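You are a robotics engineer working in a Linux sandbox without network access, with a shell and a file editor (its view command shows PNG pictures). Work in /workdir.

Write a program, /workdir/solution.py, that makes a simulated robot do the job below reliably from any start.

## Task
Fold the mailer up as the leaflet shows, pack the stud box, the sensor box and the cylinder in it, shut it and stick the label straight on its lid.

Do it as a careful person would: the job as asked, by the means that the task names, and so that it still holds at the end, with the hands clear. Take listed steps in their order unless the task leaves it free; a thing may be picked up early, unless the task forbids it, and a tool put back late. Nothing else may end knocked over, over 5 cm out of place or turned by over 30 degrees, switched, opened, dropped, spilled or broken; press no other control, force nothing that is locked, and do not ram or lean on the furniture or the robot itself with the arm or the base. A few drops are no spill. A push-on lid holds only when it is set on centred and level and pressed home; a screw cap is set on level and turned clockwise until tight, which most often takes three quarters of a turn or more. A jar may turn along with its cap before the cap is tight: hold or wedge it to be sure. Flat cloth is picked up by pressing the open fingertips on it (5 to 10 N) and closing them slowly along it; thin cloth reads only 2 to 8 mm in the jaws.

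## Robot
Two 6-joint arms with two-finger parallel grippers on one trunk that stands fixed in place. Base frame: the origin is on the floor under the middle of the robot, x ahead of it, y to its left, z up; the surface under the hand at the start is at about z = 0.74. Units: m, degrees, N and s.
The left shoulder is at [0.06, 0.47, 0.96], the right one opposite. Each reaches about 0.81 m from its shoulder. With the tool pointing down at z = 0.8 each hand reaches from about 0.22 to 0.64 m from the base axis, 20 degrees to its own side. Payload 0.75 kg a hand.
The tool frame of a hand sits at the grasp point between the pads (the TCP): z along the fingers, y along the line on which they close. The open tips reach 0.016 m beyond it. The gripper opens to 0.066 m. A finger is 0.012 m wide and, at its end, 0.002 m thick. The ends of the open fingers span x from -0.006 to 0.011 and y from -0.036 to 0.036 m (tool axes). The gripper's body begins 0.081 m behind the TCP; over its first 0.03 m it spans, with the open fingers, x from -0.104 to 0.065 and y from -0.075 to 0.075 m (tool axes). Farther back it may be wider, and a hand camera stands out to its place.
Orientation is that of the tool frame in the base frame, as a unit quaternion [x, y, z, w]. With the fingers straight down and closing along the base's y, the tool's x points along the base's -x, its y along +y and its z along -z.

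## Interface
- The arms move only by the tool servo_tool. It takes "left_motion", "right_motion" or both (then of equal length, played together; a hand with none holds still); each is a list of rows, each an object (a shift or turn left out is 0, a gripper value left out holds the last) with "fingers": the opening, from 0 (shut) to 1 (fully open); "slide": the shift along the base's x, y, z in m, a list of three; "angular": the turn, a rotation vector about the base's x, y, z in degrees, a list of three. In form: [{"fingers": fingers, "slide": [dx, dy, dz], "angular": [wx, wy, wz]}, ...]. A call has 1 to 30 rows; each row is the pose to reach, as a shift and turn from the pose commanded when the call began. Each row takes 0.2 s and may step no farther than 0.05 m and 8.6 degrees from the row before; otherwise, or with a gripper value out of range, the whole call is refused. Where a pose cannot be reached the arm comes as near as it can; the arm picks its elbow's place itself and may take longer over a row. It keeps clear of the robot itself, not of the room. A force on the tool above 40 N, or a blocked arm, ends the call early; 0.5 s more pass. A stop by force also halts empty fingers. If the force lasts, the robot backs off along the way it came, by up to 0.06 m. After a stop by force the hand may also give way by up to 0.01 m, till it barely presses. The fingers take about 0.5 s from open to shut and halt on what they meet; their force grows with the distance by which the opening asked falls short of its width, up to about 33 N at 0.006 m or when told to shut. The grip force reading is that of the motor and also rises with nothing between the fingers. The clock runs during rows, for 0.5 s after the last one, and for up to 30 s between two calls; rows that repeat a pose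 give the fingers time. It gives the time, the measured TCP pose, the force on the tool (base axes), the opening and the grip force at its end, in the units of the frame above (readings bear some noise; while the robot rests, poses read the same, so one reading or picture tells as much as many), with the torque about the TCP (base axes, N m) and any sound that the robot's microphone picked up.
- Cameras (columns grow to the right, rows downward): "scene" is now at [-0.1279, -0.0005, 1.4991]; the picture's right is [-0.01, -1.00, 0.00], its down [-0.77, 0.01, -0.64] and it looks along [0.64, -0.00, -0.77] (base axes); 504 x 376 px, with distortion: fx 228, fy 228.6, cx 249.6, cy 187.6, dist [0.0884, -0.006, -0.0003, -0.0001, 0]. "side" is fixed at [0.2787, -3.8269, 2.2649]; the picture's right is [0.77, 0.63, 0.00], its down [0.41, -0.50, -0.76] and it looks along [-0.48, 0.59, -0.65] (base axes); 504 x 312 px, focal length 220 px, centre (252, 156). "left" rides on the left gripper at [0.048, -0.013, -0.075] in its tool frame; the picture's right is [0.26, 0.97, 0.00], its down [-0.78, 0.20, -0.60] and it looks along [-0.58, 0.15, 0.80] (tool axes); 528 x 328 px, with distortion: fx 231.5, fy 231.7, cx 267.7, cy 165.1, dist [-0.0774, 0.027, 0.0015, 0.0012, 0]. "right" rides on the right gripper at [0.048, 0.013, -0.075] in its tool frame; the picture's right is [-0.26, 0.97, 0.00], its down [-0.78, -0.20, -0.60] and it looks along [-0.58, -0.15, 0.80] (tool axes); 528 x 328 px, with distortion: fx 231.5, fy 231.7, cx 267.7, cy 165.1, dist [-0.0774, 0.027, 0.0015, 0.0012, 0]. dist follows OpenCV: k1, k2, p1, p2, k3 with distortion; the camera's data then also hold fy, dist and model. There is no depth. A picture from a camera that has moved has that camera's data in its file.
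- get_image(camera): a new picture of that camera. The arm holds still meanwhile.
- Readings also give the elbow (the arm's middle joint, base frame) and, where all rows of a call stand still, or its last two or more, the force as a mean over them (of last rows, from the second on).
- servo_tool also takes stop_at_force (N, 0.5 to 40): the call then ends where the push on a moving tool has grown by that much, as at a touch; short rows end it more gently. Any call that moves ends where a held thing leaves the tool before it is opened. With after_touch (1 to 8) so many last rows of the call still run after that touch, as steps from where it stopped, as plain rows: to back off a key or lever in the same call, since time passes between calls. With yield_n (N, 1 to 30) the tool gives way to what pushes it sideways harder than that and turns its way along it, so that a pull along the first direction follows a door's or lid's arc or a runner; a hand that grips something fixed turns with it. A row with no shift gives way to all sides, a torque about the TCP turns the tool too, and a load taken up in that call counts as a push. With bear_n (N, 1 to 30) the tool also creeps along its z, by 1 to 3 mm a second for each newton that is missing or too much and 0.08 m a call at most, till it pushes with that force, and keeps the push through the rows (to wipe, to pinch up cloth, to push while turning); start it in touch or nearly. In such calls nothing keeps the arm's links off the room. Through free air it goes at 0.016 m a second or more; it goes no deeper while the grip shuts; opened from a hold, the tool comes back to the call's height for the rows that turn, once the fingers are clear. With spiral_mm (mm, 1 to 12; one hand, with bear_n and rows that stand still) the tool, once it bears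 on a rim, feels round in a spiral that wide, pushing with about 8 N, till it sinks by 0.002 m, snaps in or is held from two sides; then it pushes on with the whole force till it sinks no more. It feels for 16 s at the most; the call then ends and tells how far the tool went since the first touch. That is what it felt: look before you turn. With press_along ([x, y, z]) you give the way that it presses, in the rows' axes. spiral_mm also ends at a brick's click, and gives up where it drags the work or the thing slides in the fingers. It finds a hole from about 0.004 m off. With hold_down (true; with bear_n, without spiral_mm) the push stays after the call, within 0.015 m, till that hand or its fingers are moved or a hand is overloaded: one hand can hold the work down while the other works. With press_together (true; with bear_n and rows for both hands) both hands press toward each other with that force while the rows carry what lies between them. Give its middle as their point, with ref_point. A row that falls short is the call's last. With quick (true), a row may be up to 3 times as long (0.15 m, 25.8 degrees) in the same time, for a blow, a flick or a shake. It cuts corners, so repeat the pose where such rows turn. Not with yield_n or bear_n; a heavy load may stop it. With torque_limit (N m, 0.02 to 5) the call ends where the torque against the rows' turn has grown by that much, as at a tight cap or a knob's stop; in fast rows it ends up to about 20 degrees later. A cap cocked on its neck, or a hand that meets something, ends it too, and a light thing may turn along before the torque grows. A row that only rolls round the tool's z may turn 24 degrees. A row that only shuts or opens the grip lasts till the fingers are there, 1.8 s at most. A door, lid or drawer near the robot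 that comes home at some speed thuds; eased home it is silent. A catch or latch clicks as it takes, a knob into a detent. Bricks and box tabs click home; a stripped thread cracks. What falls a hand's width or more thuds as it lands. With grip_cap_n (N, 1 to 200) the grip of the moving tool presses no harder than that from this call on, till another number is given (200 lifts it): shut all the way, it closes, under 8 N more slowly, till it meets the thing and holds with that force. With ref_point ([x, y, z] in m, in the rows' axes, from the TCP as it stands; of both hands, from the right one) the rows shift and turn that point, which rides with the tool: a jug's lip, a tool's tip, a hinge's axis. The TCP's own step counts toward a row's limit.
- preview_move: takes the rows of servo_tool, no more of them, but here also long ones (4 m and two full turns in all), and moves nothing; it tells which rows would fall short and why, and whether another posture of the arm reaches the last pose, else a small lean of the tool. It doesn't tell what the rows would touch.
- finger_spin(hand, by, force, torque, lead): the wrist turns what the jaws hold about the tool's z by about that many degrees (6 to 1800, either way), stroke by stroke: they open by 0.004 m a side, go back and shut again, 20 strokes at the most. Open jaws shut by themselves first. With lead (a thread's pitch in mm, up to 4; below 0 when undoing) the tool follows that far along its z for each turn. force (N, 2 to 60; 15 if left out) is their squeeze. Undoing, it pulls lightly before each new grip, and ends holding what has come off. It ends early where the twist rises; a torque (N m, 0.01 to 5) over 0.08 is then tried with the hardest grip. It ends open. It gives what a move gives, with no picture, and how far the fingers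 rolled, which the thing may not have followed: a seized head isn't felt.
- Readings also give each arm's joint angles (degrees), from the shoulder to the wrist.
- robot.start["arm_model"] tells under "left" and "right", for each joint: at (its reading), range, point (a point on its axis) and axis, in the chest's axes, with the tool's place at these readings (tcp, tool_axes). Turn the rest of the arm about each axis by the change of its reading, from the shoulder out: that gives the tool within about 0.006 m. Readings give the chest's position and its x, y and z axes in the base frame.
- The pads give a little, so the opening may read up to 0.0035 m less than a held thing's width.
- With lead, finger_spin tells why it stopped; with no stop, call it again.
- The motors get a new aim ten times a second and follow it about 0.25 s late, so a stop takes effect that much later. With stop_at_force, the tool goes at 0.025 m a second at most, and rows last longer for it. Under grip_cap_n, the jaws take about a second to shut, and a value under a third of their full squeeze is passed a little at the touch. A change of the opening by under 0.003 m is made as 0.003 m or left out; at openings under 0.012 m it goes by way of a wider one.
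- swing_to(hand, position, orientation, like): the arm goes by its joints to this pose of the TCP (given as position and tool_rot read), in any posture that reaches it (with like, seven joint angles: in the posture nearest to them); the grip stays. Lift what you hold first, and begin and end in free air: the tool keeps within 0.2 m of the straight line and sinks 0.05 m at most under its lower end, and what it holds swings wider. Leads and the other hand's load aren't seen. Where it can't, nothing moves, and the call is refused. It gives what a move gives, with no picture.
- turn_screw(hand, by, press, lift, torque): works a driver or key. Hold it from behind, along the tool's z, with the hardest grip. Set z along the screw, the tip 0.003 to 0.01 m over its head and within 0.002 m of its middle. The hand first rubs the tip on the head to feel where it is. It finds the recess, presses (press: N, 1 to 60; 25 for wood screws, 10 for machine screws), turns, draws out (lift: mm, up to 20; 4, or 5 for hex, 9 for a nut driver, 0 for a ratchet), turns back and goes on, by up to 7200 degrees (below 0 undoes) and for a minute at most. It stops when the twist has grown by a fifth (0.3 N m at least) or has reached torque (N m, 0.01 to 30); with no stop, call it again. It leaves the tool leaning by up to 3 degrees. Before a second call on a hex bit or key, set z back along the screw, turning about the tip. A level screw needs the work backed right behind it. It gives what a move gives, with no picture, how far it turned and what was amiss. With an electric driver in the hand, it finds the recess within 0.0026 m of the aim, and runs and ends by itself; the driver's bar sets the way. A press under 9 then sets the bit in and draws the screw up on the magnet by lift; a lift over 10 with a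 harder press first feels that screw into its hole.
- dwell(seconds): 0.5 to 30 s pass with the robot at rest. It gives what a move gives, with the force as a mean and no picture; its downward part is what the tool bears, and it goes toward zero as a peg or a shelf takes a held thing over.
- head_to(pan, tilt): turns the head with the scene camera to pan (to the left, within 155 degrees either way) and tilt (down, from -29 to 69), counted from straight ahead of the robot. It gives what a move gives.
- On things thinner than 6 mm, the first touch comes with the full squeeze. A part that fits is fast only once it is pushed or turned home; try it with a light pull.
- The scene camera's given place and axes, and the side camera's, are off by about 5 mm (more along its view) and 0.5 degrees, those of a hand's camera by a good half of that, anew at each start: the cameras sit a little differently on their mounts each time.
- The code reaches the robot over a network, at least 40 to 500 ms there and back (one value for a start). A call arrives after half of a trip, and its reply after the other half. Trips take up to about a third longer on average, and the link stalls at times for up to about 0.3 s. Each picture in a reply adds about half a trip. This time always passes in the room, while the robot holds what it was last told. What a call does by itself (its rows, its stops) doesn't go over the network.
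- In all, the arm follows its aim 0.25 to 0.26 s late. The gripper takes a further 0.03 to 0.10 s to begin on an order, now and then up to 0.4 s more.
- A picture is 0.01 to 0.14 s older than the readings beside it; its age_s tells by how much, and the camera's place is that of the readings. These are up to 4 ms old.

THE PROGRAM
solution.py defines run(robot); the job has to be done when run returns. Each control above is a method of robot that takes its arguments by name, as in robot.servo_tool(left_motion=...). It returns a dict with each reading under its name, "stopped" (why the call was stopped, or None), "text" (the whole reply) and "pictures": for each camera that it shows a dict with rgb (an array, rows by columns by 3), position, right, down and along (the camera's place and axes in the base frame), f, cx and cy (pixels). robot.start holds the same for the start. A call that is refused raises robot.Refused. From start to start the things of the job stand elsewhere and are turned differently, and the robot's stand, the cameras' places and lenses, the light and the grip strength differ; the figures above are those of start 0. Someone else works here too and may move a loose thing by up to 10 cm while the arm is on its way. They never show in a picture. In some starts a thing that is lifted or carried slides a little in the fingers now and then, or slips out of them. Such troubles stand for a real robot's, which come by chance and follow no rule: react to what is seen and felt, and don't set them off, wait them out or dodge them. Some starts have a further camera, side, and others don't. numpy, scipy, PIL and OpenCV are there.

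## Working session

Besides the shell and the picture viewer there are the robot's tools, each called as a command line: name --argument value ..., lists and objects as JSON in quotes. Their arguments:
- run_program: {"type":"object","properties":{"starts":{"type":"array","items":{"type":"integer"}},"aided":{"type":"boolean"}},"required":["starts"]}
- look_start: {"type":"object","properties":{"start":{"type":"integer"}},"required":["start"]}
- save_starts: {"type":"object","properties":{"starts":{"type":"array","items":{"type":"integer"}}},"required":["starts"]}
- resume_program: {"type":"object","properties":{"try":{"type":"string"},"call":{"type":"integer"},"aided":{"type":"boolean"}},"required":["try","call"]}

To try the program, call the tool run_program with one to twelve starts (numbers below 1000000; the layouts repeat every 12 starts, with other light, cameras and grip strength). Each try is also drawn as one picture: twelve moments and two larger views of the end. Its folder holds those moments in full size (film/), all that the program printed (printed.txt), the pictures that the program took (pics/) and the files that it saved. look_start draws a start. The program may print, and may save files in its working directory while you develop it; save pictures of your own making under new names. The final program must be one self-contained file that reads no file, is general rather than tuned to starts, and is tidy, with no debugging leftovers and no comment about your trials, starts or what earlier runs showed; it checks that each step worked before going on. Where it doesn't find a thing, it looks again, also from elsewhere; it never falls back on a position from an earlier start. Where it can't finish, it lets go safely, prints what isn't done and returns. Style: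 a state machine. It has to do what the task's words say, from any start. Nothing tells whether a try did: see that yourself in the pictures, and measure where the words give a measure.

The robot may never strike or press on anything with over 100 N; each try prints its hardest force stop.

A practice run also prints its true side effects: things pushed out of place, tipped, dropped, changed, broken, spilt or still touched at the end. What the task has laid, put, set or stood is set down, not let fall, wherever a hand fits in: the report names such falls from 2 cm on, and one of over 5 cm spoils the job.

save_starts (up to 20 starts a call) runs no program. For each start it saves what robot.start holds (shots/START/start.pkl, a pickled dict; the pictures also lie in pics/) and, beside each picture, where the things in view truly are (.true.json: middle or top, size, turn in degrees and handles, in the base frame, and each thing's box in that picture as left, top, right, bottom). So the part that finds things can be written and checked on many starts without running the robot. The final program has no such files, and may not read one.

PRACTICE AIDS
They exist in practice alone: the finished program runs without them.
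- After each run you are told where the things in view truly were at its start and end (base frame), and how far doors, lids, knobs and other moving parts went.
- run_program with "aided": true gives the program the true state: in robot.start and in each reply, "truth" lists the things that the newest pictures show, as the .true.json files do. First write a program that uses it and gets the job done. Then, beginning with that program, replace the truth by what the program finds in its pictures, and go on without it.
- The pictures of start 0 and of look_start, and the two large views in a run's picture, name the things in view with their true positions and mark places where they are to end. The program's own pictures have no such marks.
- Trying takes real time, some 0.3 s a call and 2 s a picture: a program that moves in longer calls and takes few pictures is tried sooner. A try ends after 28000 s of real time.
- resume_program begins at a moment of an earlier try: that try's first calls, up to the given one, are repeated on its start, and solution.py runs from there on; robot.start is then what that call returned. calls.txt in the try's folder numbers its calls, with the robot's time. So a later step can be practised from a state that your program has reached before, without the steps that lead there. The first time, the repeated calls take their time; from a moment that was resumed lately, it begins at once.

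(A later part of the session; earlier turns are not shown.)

View /workdir/pics/a.png

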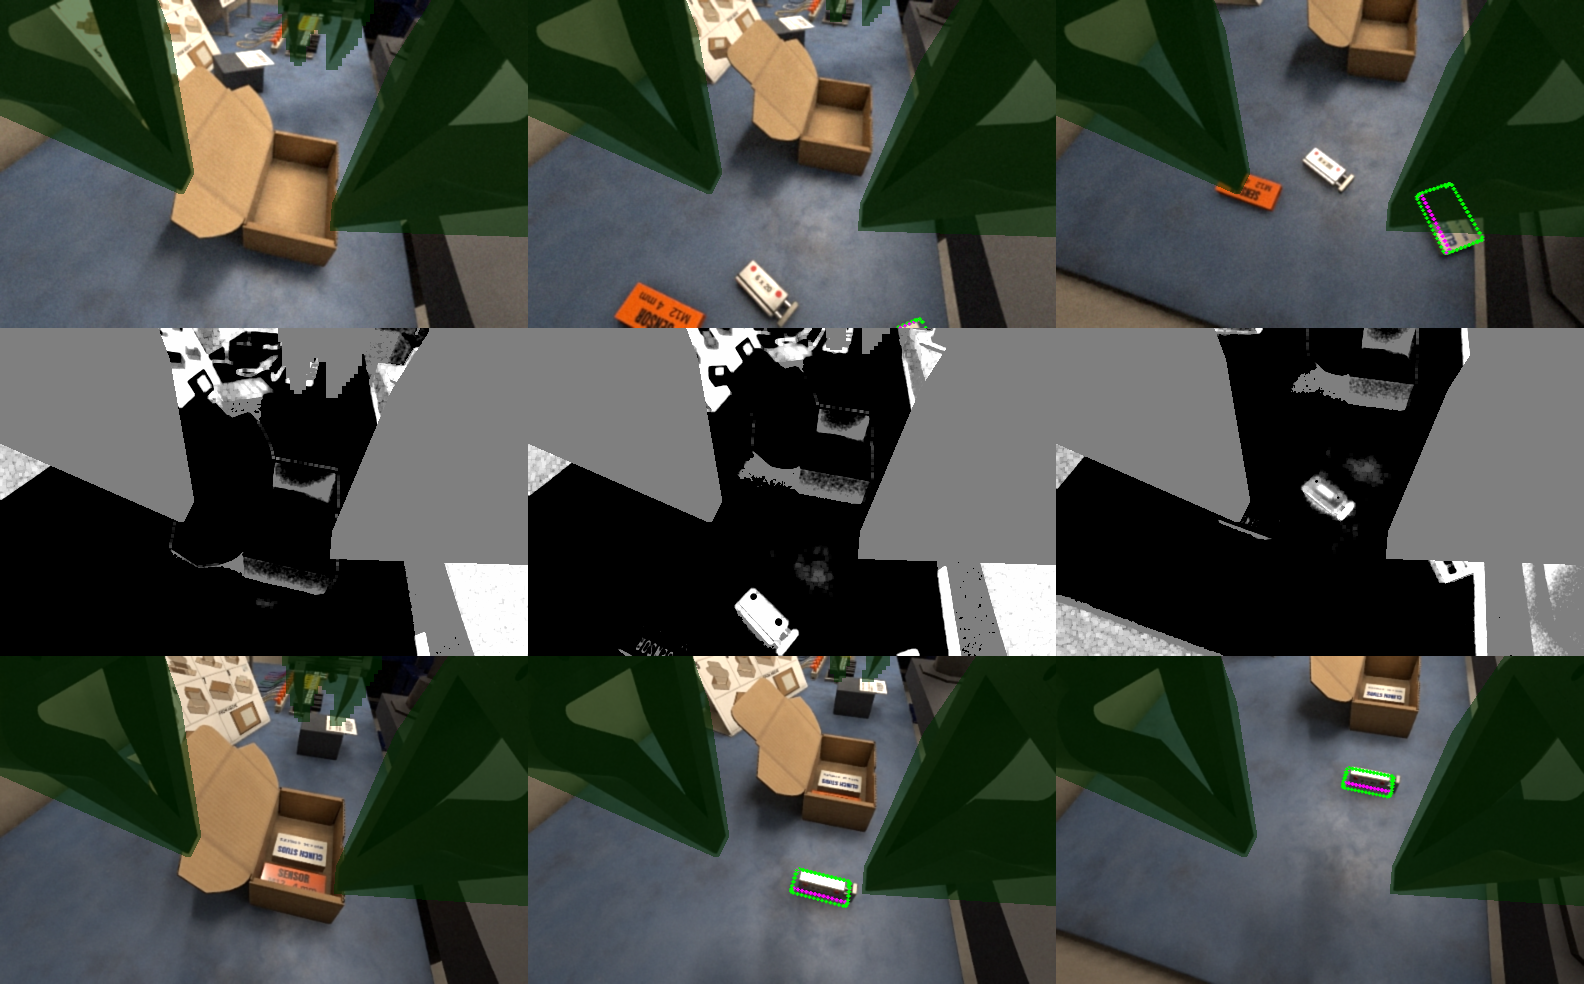

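```bash
cd /workdir; wc -l src/*.py
```

```text
    97 src/10_base.py
   280 src/20_arm.py
    48 src/25_box.py
   113 src/27_bench.py
   117 src/30_view.py
   176 src/33_shape.py
    81 src/37_cal.py
    15 src/40_survey.py
   129 src/45_eyes.py
   129 src/50_hand.py
   245 src/60_fold.py
    97 src/65_pack.py
    93 src/70_shut.py
    61 src/75_label.py
   607 src/90_job.py
     6 src/99_run.py
  2294 total
```

```bash
cd /workdir; cat src/10_base.py src/20_arm.py
```

```text
import collections
import contextlib
import copy
import functools
import itertools
import re

import numpy as np
import cv2
from scipy.spatial.transform import Rotation

SIDES = ('left', 'right')
SIGN = {'left': 1, 'right': -1}
MM = 0.001
TABLE = 0.74                                  # height of the bench top
DOWN = np.diag([-1.0, 1.0, -1.0])             # tool axes with the fingers straight down
TIP = np.array([3.3, 0.0, 16.0]) * MM         # middle of the fingertips in the tool frame
FULL_OPENING = 0.066


class Trouble(Exception):
    """A step that cannot be finished."""


def rot(axis, degrees):
    return spin(np.radians(degrees) * np.eye(3)['xyz'.index(axis)])


def spin(vector):
    return cv2.Rodrigues(np.asarray(vector, float))[0]


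def unspin(matrix):
    return Rotation.from_matrix(matrix).as_rotvec()


def unit(v):
    v = np.asarray(v, float)
    return v / (np.linalg.norm(v, axis=-1, keepdims=True) + 1e-12)


def wrap(degrees, period=360):
    return (degrees + period / 2) % period - period / 2


def attitude(yaw, lean_x=0.0, lean_y=0.0):
    """Tool axes: fingers down, turned by yaw, the wrist leaning toward +x and +y (degrees)."""
    return spin(np.radians([-lean_y, lean_x, 0.0])) @ rot('z', yaw) @ DOWN


def pointing(along, camera_side):
    """Tool axes with the fingers along one direction and the hand camera toward another."""
    z = unit(along)
    y = unit(np.cross(z, camera_side))
    return np.array([np.cross(y, z), y, z]).T


def polar(centre, outward, radius, degrees):
    """A point on an upright circle; the angle counts upward from the level direction outward."""
    a = np.radians(degrees)
    return np.asarray(centre, float) + radius * (np.cos(a) * np.r_[outward, 0] + [0, 0, np.sin(a)])


class Place:
    """A frame on the bench top. Its own coordinates are in mm."""

    def __init__(self, x, y, angle, rise=0.0):
        self.x, self.y, self.angle, self.rise = x, y, angle, rise
        self.origin, self.R = np.array([x, y, TABLE + rise]), rot('z', angle)

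    def world(self, local):
        return np.asarray(local, float) * MM @ self.R.T + self.origin

    def local(self, world):
        return (np.asarray(world) - self.origin) @ self.R / MM

    def pose(self, point, axes, at=TIP):
        """The TCP pose that puts the tool's point `at` on a local point, with local tool axes."""
        R = self.R @ axes
        return self.world(point) - R @ at, R

    def shifted(self, dx, dy, turn, dz=0.0):
        return Place(self.x + dx, self.y + dy, self.angle + turn, self.rise + dz)

    def relative(self, other):
        """Another place as it lies in this one's frame."""
        return Place(*self.local(other.origin)[:2] * MM, other.angle - self.angle, other.rise)

    def absolute(self, other):
        """Where a place is that is given in this one's frame."""
        return Place(*self.world(other.origin / MM)[:2], other.angle + self.angle, other.rise)

    def near(self, other, distance, turn):
        return np.hypot(self.x - other.x, self.y - other.y) < distance * MM and abs(self.angle - other.angle) < turn

    def __repr__(self):
        return '(%.4f, %.4f, %.1f)' % (self.x, self.y, self.angle)


# ---------------------------------------------------------------- arms

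CAMERA_AT = {'left': np.array([48.0, -13.0, -75.0]) * MM, 'right': np.array([48.0, 13.0, -75.0]) * MM}
CAMERA_AXES = {'left': Rotation.from_matrix([[0.2555, -0.7753, -0.5776], [0.9668, 0.2052, 0.1521],
                                             [0.0, -0.5973, 0.802]]).as_matrix()}
CAMERA_AXES['right'] = np.diag([1, -1, 1]) @ CAMERA_AXES['left'] @ np.diag([-1, 1, 1])
JOINTS = [0, 1, 3, 4, 5, 6]
# Joint behaviour in radians; the terms "per lever" scale with the hand's lever arm about the joint.
STICTION = np.radians([0.18, 0.40, 0.42, 0.17, 0.25, 0.20])
STICTION_PER_LEVER = np.radians([0, 1.4, 0, 0, 0, 0])
SAG_PER_LEVER = np.radians([0, 2.9, 1.1, 1.0, 1.0, 0])
FLEX_PER_LEVER = np.radians([0, 0.2, 1.7, 1.0, 0, 0])
STIFFNESS = np.array([134.0, 300.0, 400.0, 53.0, 110.0, 15.0])     # N m per radian
REVERSAL = np.radians([0.06, 0.08, 0.10, 0.15, 0.15, 0.2])
NO_CARGO = np.zeros((0, 4))


def hand_spheres(side, opening):
    """Spheres (x, y, z, radius in the tool frame) that cover a hand."""
    fingers = [(x, s * (opening / MM / 2 + y), z, r) for s in (1, -1) for x, y, z, r in
               ((3, 1, 11, 5), (2, 4, 0, 9), (0, 8, -20, 15), (-1, 13, -45, 24), (-4, 13, -66, 24))]
    rail = [(x, y, -90, 20) for x in (-17, 7) for y in (-62, -31, 0, 31, 62)]
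    rest = [(44, -13 * SIGN[side], -86, 24), (-52, 0, -118, 32), (-88, 0, -118, 32),
            (0, 0, -125, 42), (0, 0, -165, 42), (0, 0, -205, 45)]
    return np.array(fingers + rail + rest) * MM


class Arm:
    """One arm: its kinematics, its calibration and what it was last told."""

    def __init__(self, start, side):
        model = start['arm_model'][side]
        chest = np.array(start['chest position'])
        self.side = side
        self.zero = np.radians(np.array(model['at'])[JOINTS])
        self.limits = np.radians(np.array(model['range'])[JOINTS])
        self.points = np.array(model['point'])[JOINTS] + chest
        self.axes = unit(np.array(model['axis'])[JOINTS])
        self.tcp = np.array(model['tcp']) + chest
        self.tool = Rotation.from_matrix(np.array(model['tool_axes']).T).as_matrix()
        self.cal = np.zeros(15)               # joint offsets, camera shift, camera turn, base shift
        self.read(start)
        self.goal = self.q.copy()             # motor angles that are wanted
        self.slack = np.zeros(6)              # -1..1: the side on which each joint's friction is taken up
        self.load = np.zeros(3)               # the force that the fingertips are to bear on the work
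        self.cargo = NO_CARGO                 # spheres that cover what the hand holds
        self.sent = self.aim(self.goal)

    def read(self, reply):
        side = self.side
        q = np.radians(np.array(reply[side + '_joint angles'])[JOINTS])
        self.q = self.solve(np.array(reply[side + '_position']),
                            Rotation.from_quat(reply[side + '_tool_rot']).as_matrix(), q, true=False)[0]
        self.width = reply[side + '_grip_width']
        self.force = np.array(reply[side + '_contact_force'])

    def chain(self, q):
        """TCP position, tool axes and Jacobian of the ideal arm."""
        R, t, axes, points = np.eye(3), np.zeros(3), [], []
        for axis, point, turn in zip(self.axes, self.points, q - self.zero):
            axes.append(R @ axis)
            points.append(R @ point + t)
            step = spin(axis * turn)
            t = t + R @ (point - step @ point)
            R = R @ step
        p, axes = R @ self.tcp + t, np.array(axes)
        return p, R @ self.tool, np.vstack([np.cross(axes, p - np.array(points)).T, axes.T])

    def levers(self, q):
        _, R, J = self.chain(q)
        return -(J[:3] + np.cross(J[3:].T, -0.12 * R[:, 2]).T)[2]

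    def pose(self, q=None, cal=None):
        """The true TCP pose at given motor angles (by default, where the arm is)."""
        q = self.q if q is None else q
        cal = self.cal if cal is None else cal
        p, R, _ = self.chain(q + cal[:6] - FLEX_PER_LEVER * self.levers(q))
        return p + cal[12:15], R

    def camera(self, q=None, cal=None):
        cal = self.cal if cal is None else cal
        p, R = self.pose(q, cal)
        return p + R @ (CAMERA_AT[self.side] + cal[6:9]), R @ CAMERA_AXES[self.side] @ spin(cal[9:12])

    def tip(self, at=TIP):
        p, R = self.pose()
        return p + R @ at

    def solve(self, p, R, q, true=True):
        """Motor angles for a pose, and whether the arm can take them."""
        if true:
            p, q = p - self.cal[12:15], q + self.cal[:6]
        for _ in range(40):
            p0, R0, J = self.chain(q)
            error = np.r_[p - p0, unspin(R @ R0.T)]
            if np.abs(error).max() < 1e-5:
                break
            step = np.linalg.solve(J.T @ J + 1e-6 * np.eye(6), J.T @ error)
            q = q + step * min(1.0, 0.3 / np.abs(step).max())
        if true:
            q = q - self.cal[:6] + FLEX_PER_LEVER * self.levers(q - self.cal[:6])
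        inside = np.all(q > self.limits[:, 0] + 0.05) and np.all(q < self.limits[:, 1] - 0.05)
        return q, bool(np.abs(error).max() < 1e-3 and inside and q[2] > np.radians(22))

    def natural(self, p, R):
        """A first guess of the motor angles for a pose: elbow up, forearm rolled as little as it can be."""
        wrist = p - 0.2 * R[:, 2] - self.points[1]
        heading = np.arctan2(wrist[1], wrist[0])
        q = np.array([heading * np.sign(self.axes[0][2]), 0.3, 1.7, 0.0, 0.0, 0.0])
        for _ in range(8):
            at, axes, J = self.chain(q)
            J = J[:3, :3] + np.cross(J[3:, :3].T, -0.2 * axes[:, 2]).T
            q[:3] += np.clip(np.linalg.lstsq(J, wrist + self.points[1] - at + 0.2 * axes[:, 2], rcond=1e-3)[0], -0.4, 0.4)
        _, axes, J = self.chain(q)
        along, across = J[3:, 3], J[3:, 4]
        forward = along * np.sign(along @ axes[:, 2])
        bend = np.cross(forward, R[:, 2])
        q[3] = np.arctan2(np.cross(across, bend) @ along, across @ bend)
        q[4] = np.arctan2(np.linalg.norm(bend), forward @ R[:, 2])
        _, axes, J = self.chain(q)
        q[5] = np.arctan2(np.cross(axes[:, 0], R[:, 0]) @ J[3:, 5], axes[:, 0] @ R[:, 0])
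        return q

    def reach(self, p, R):
        """Motor angles for a pose, in the natural posture; None if it is out of reach."""
        q, fine = self.solve(p, R, self.natural(p, R))
        return q if fine else None

    def spheres(self, postures, opening):
        """For each posture the middles of the spheres that cover hand and forearm; and their radii."""
        R, t, joints = np.eye(3)[None], np.zeros((1, 3)), []
        for axis, point, turn in zip(self.axes, self.points, (np.atleast_2d(postures) + self.cal[:6] - self.zero).T):
            joints.append(R @ point + t)
            step = Rotation.from_rotvec(np.outer(turn, axis)).as_matrix()
            t, R = t + np.einsum('nij,nj->ni', R * np.ones_like(step), point - step @ point), R @ step
        hand = np.vstack([hand_spheres(self.side, opening), self.cargo])
        forearm = joints[4][:, None] + np.linspace(0.2, 1, 5)[:, None] * (joints[2] - joints[4])[:, None]
        middles = (R @ self.tcp + t)[:, None] + hand[:, :3] @ (R @ self.tool).transpose(0, 2, 1)
        return np.concatenate([middles, forearm], 1), np.r_[hand[:, 3], [0.04] * 5]

    def aim(self, q):
        """The pose to command so that the joints come to q against sag, friction and the load."""
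        levers = self.levers(q)
        _, R, J = self.chain(q)
        bend = (J[:3] + np.cross(J[3:].T, R @ TIP).T).T @ self.load / STIFFNESS
        friction = self.slack * (STICTION + STICTION_PER_LEVER * np.abs(levers))
        return self.chain(q - SAG_PER_LEVER * levers + friction + bend)[:2]

    def advance(self, q, load):
        """Takes q as the next goal and gives the pose to command for it."""
        self.slack = np.clip(self.slack + (q - self.goal) / REVERSAL, -1, 1)
        self.goal, self.load = q, load
        return self.aim(q)

    def rebase(self):
        """In free air: takes the measured angles as the ones that the present command leads to."""
        self.goal, self.load = self.q.copy(), np.zeros(3)
        self.sent = self.aim(self.q)

    def miss(self):
        """How far the fingertips are from their goal, as a vector."""
        p, R = self.pose(self.goal)
        return self.tip() - p - R @ TIP


class Hands:
    """Moves both arms along paths of true TCP poses."""

    def __init__(self, robot):
        self.robot = robot
        self.arms = {side: Arm(robot.start, side) for side in SIDES}
        self.reply = robot.start
        self.clicks = self.stops = 0

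    def __getitem__(self, side):
        return self.arms[side]

    def take(self, reply):
        self.reply = reply
        self.clicks += sum(line.count('click') for line in reply['text'].split('\n') if line.startswith('heard'))
        for arm in self.arms.values():
            arm.read(reply)

    def trace(self, paths, speed):
        """Motor angles, one set a row, along straight lines through each hand's poses; and the rows of each leg."""
        plans, counts = {side: [self.arms[side].goal] for side in paths}, []
        last = {side: self.arms[side].pose(self.arms[side].goal) for side in paths}
        for poses in zip(*paths.values()):
            legs = {side: (last[side][0] + last[side][1] @ TIP, p + R @ TIP, unspin(R @ last[side][1].T))
                    for side, (p, R) in zip(paths, poses)}
            counts.append(1 + int(max(max(np.linalg.norm(b - a) / (0.2 * speed), np.degrees(np.linalg.norm(turn)) / 5.5)
                                      for a, b, turn in legs.values())))
            for side, (a, b, turn) in legs.items():
                for f in np.arange(1, counts[-1] + 1) / counts[-1]:
                    R = spin(turn * f) @ last[side][1]
                    q, fine = self.arms[side].solve(a + (b - a) * f - R @ TIP, R, plans[side][-1])
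                    if not fine:
                        raise Trouble('the %s hand cannot reach %s' % (side, np.round(b, 3)))
                    plans[side].append(q)
            last = dict(zip(paths, poses))
        return {side: plan[1:] for side, plan in plans.items()}, counts

    def play(self, plans, fingers=None, loads=None, **options):
        """Moves through motor angles. For each hand, fingers and loads give a value, or values in turn."""
        fingers, loads = fingers or {}, loads or {}
        count = max(map(len, plans.values()))
        aims = [{} for _ in range(count)]
        for side, plan in plans.items():
            arm = self.arms[side]
            marks = np.vstack([arm.load, loads.get(side, arm.load)])
            widths = np.atleast_1d(fingers.get(side, np.nan))
            for i, aim in enumerate(aims):
                force = np.array([np.interp((i + 1) / count, np.linspace(0, 1, len(marks)), m) for m in marks.T])
                aim[side] = (*arm.advance(plan[-(-(i + 1) * len(plan) // count) - 1], force), widths[min(i, len(widths) - 1)])
        aims.append(aims[-1])
        self.stops = 0
        while aims:
            aims = aims[self.send(aims, **options):]

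    def send(self, aims, carrying=False, stride=0.045, **options):
        """Sends as many aims (pose and opening, by hand) as fit into one call. Gives the number that are done."""
        first = last = {side: self.arms[side].sent for side in aims[0]}
        call, source = {side + '_motion': [] for side in first}, []
        for i, aim in enumerate(aims):
            ways = {s: (aim[s][0] - last[s][0], unspin(aim[s][1] @ last[s][1].T)) for s in aim}
            parts = 1 + min(29, int(max(max(np.linalg.norm(shift) / stride, np.linalg.norm(turn) / 0.14)
                                        for shift, turn in ways.values())))
            if len(source) + parts > 30:
                break
            for side, (shift, turn) in ways.items():
                for f in np.arange(1, parts + 1) / parts:
                    row = {'slide': (last[side][0] + f * shift - first[side][0]).tolist(),
                           'angular': np.degrees(unspin(spin(f * turn) @ last[side][1] @ first[side][1].T)).tolist()}
                    if np.isfinite(aim[side][2]):
                        row['fingers'] = float(np.clip(aim[side][2] / FULL_OPENING, 0, 1))
                    call[side + '_motion'].append(row)
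                self.arms[side].sent = aim[side][:2]
            source, last = source + [i] * parts, aim
        self.take(self.robot.servo_tool(**call, **options))
        stopped = self.reply['stopped'] or 'out of reach' * ('approached as far' in self.reply['text'])
        if not stopped:
            return source[-1] + 1
        wanted = {side: copy.copy(arm) for side, arm in self.arms.items()}
        for side in SIDES if self.reply['stopped'] else first:
            self.arms[side].slack = np.zeros(6)
            self.arms[side].rebase()
        row = re.search(r'row (\d+)', stopped)
        jolted = any(side + ' hand' in stopped for side in SIDES if side not in first)
        self.stops += 1
        if row and self.stops < 5 and (jolted or 'left the tool' in stopped and not carrying):
            for side, arm in self.arms.items():
                arm.goal, arm.load, arm.slack = wanted[side].goal, wanted[side].load, wanted[side].slack
                for aim in aims:
                    aim.setdefault(side, (*wanted[side].sent, np.nan))
            return min(source[min(int(row[1]), len(source)) - 1], len(aims) - 1)
        raise Trouble('a move was cut short (%s)' % stopped)

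    def settle(self, sides, within=1.2 * MM, tries=3):
        """In free air: corrects the arms till their fingertips are on their goals."""
        goals = {side: self.arms[side].goal for side in sides}
        for attempt in range(tries + 1):
            off = {side: [goals[side]] for side in sides if np.linalg.norm(self.arms[side].miss()) > within}
            for side in sides:
                self.arms[side].rebase()
            if not off or attempt == tries:
                break
            self.play(off)

    def allows(self, side, postures):
        """Whether the robot would let an arm go through these postures."""
        arm = self.arms[side]
        aims = [arm.aim(q) for q in [*np.linspace(arm.goal, postures[0], 7)[1:-1], *postures]]
        rows = [{'slide': (p - arm.sent[0]).tolist(), 'angular': np.degrees(unspin(R @ arm.sent[1].T)).tolist()} for p, R in aims]
        short = re.search(r'fall short: row ([\d, ]+)', self.robot.preview_move(**{side + '_motion': rows})['text'])
        return not short or max(map(int, re.findall(r'\d+', short[1]))) <= len(rows) - len(postures)

    def dwell(self, seconds):
        self.take(self.robot.dwell(seconds=seconds))
```

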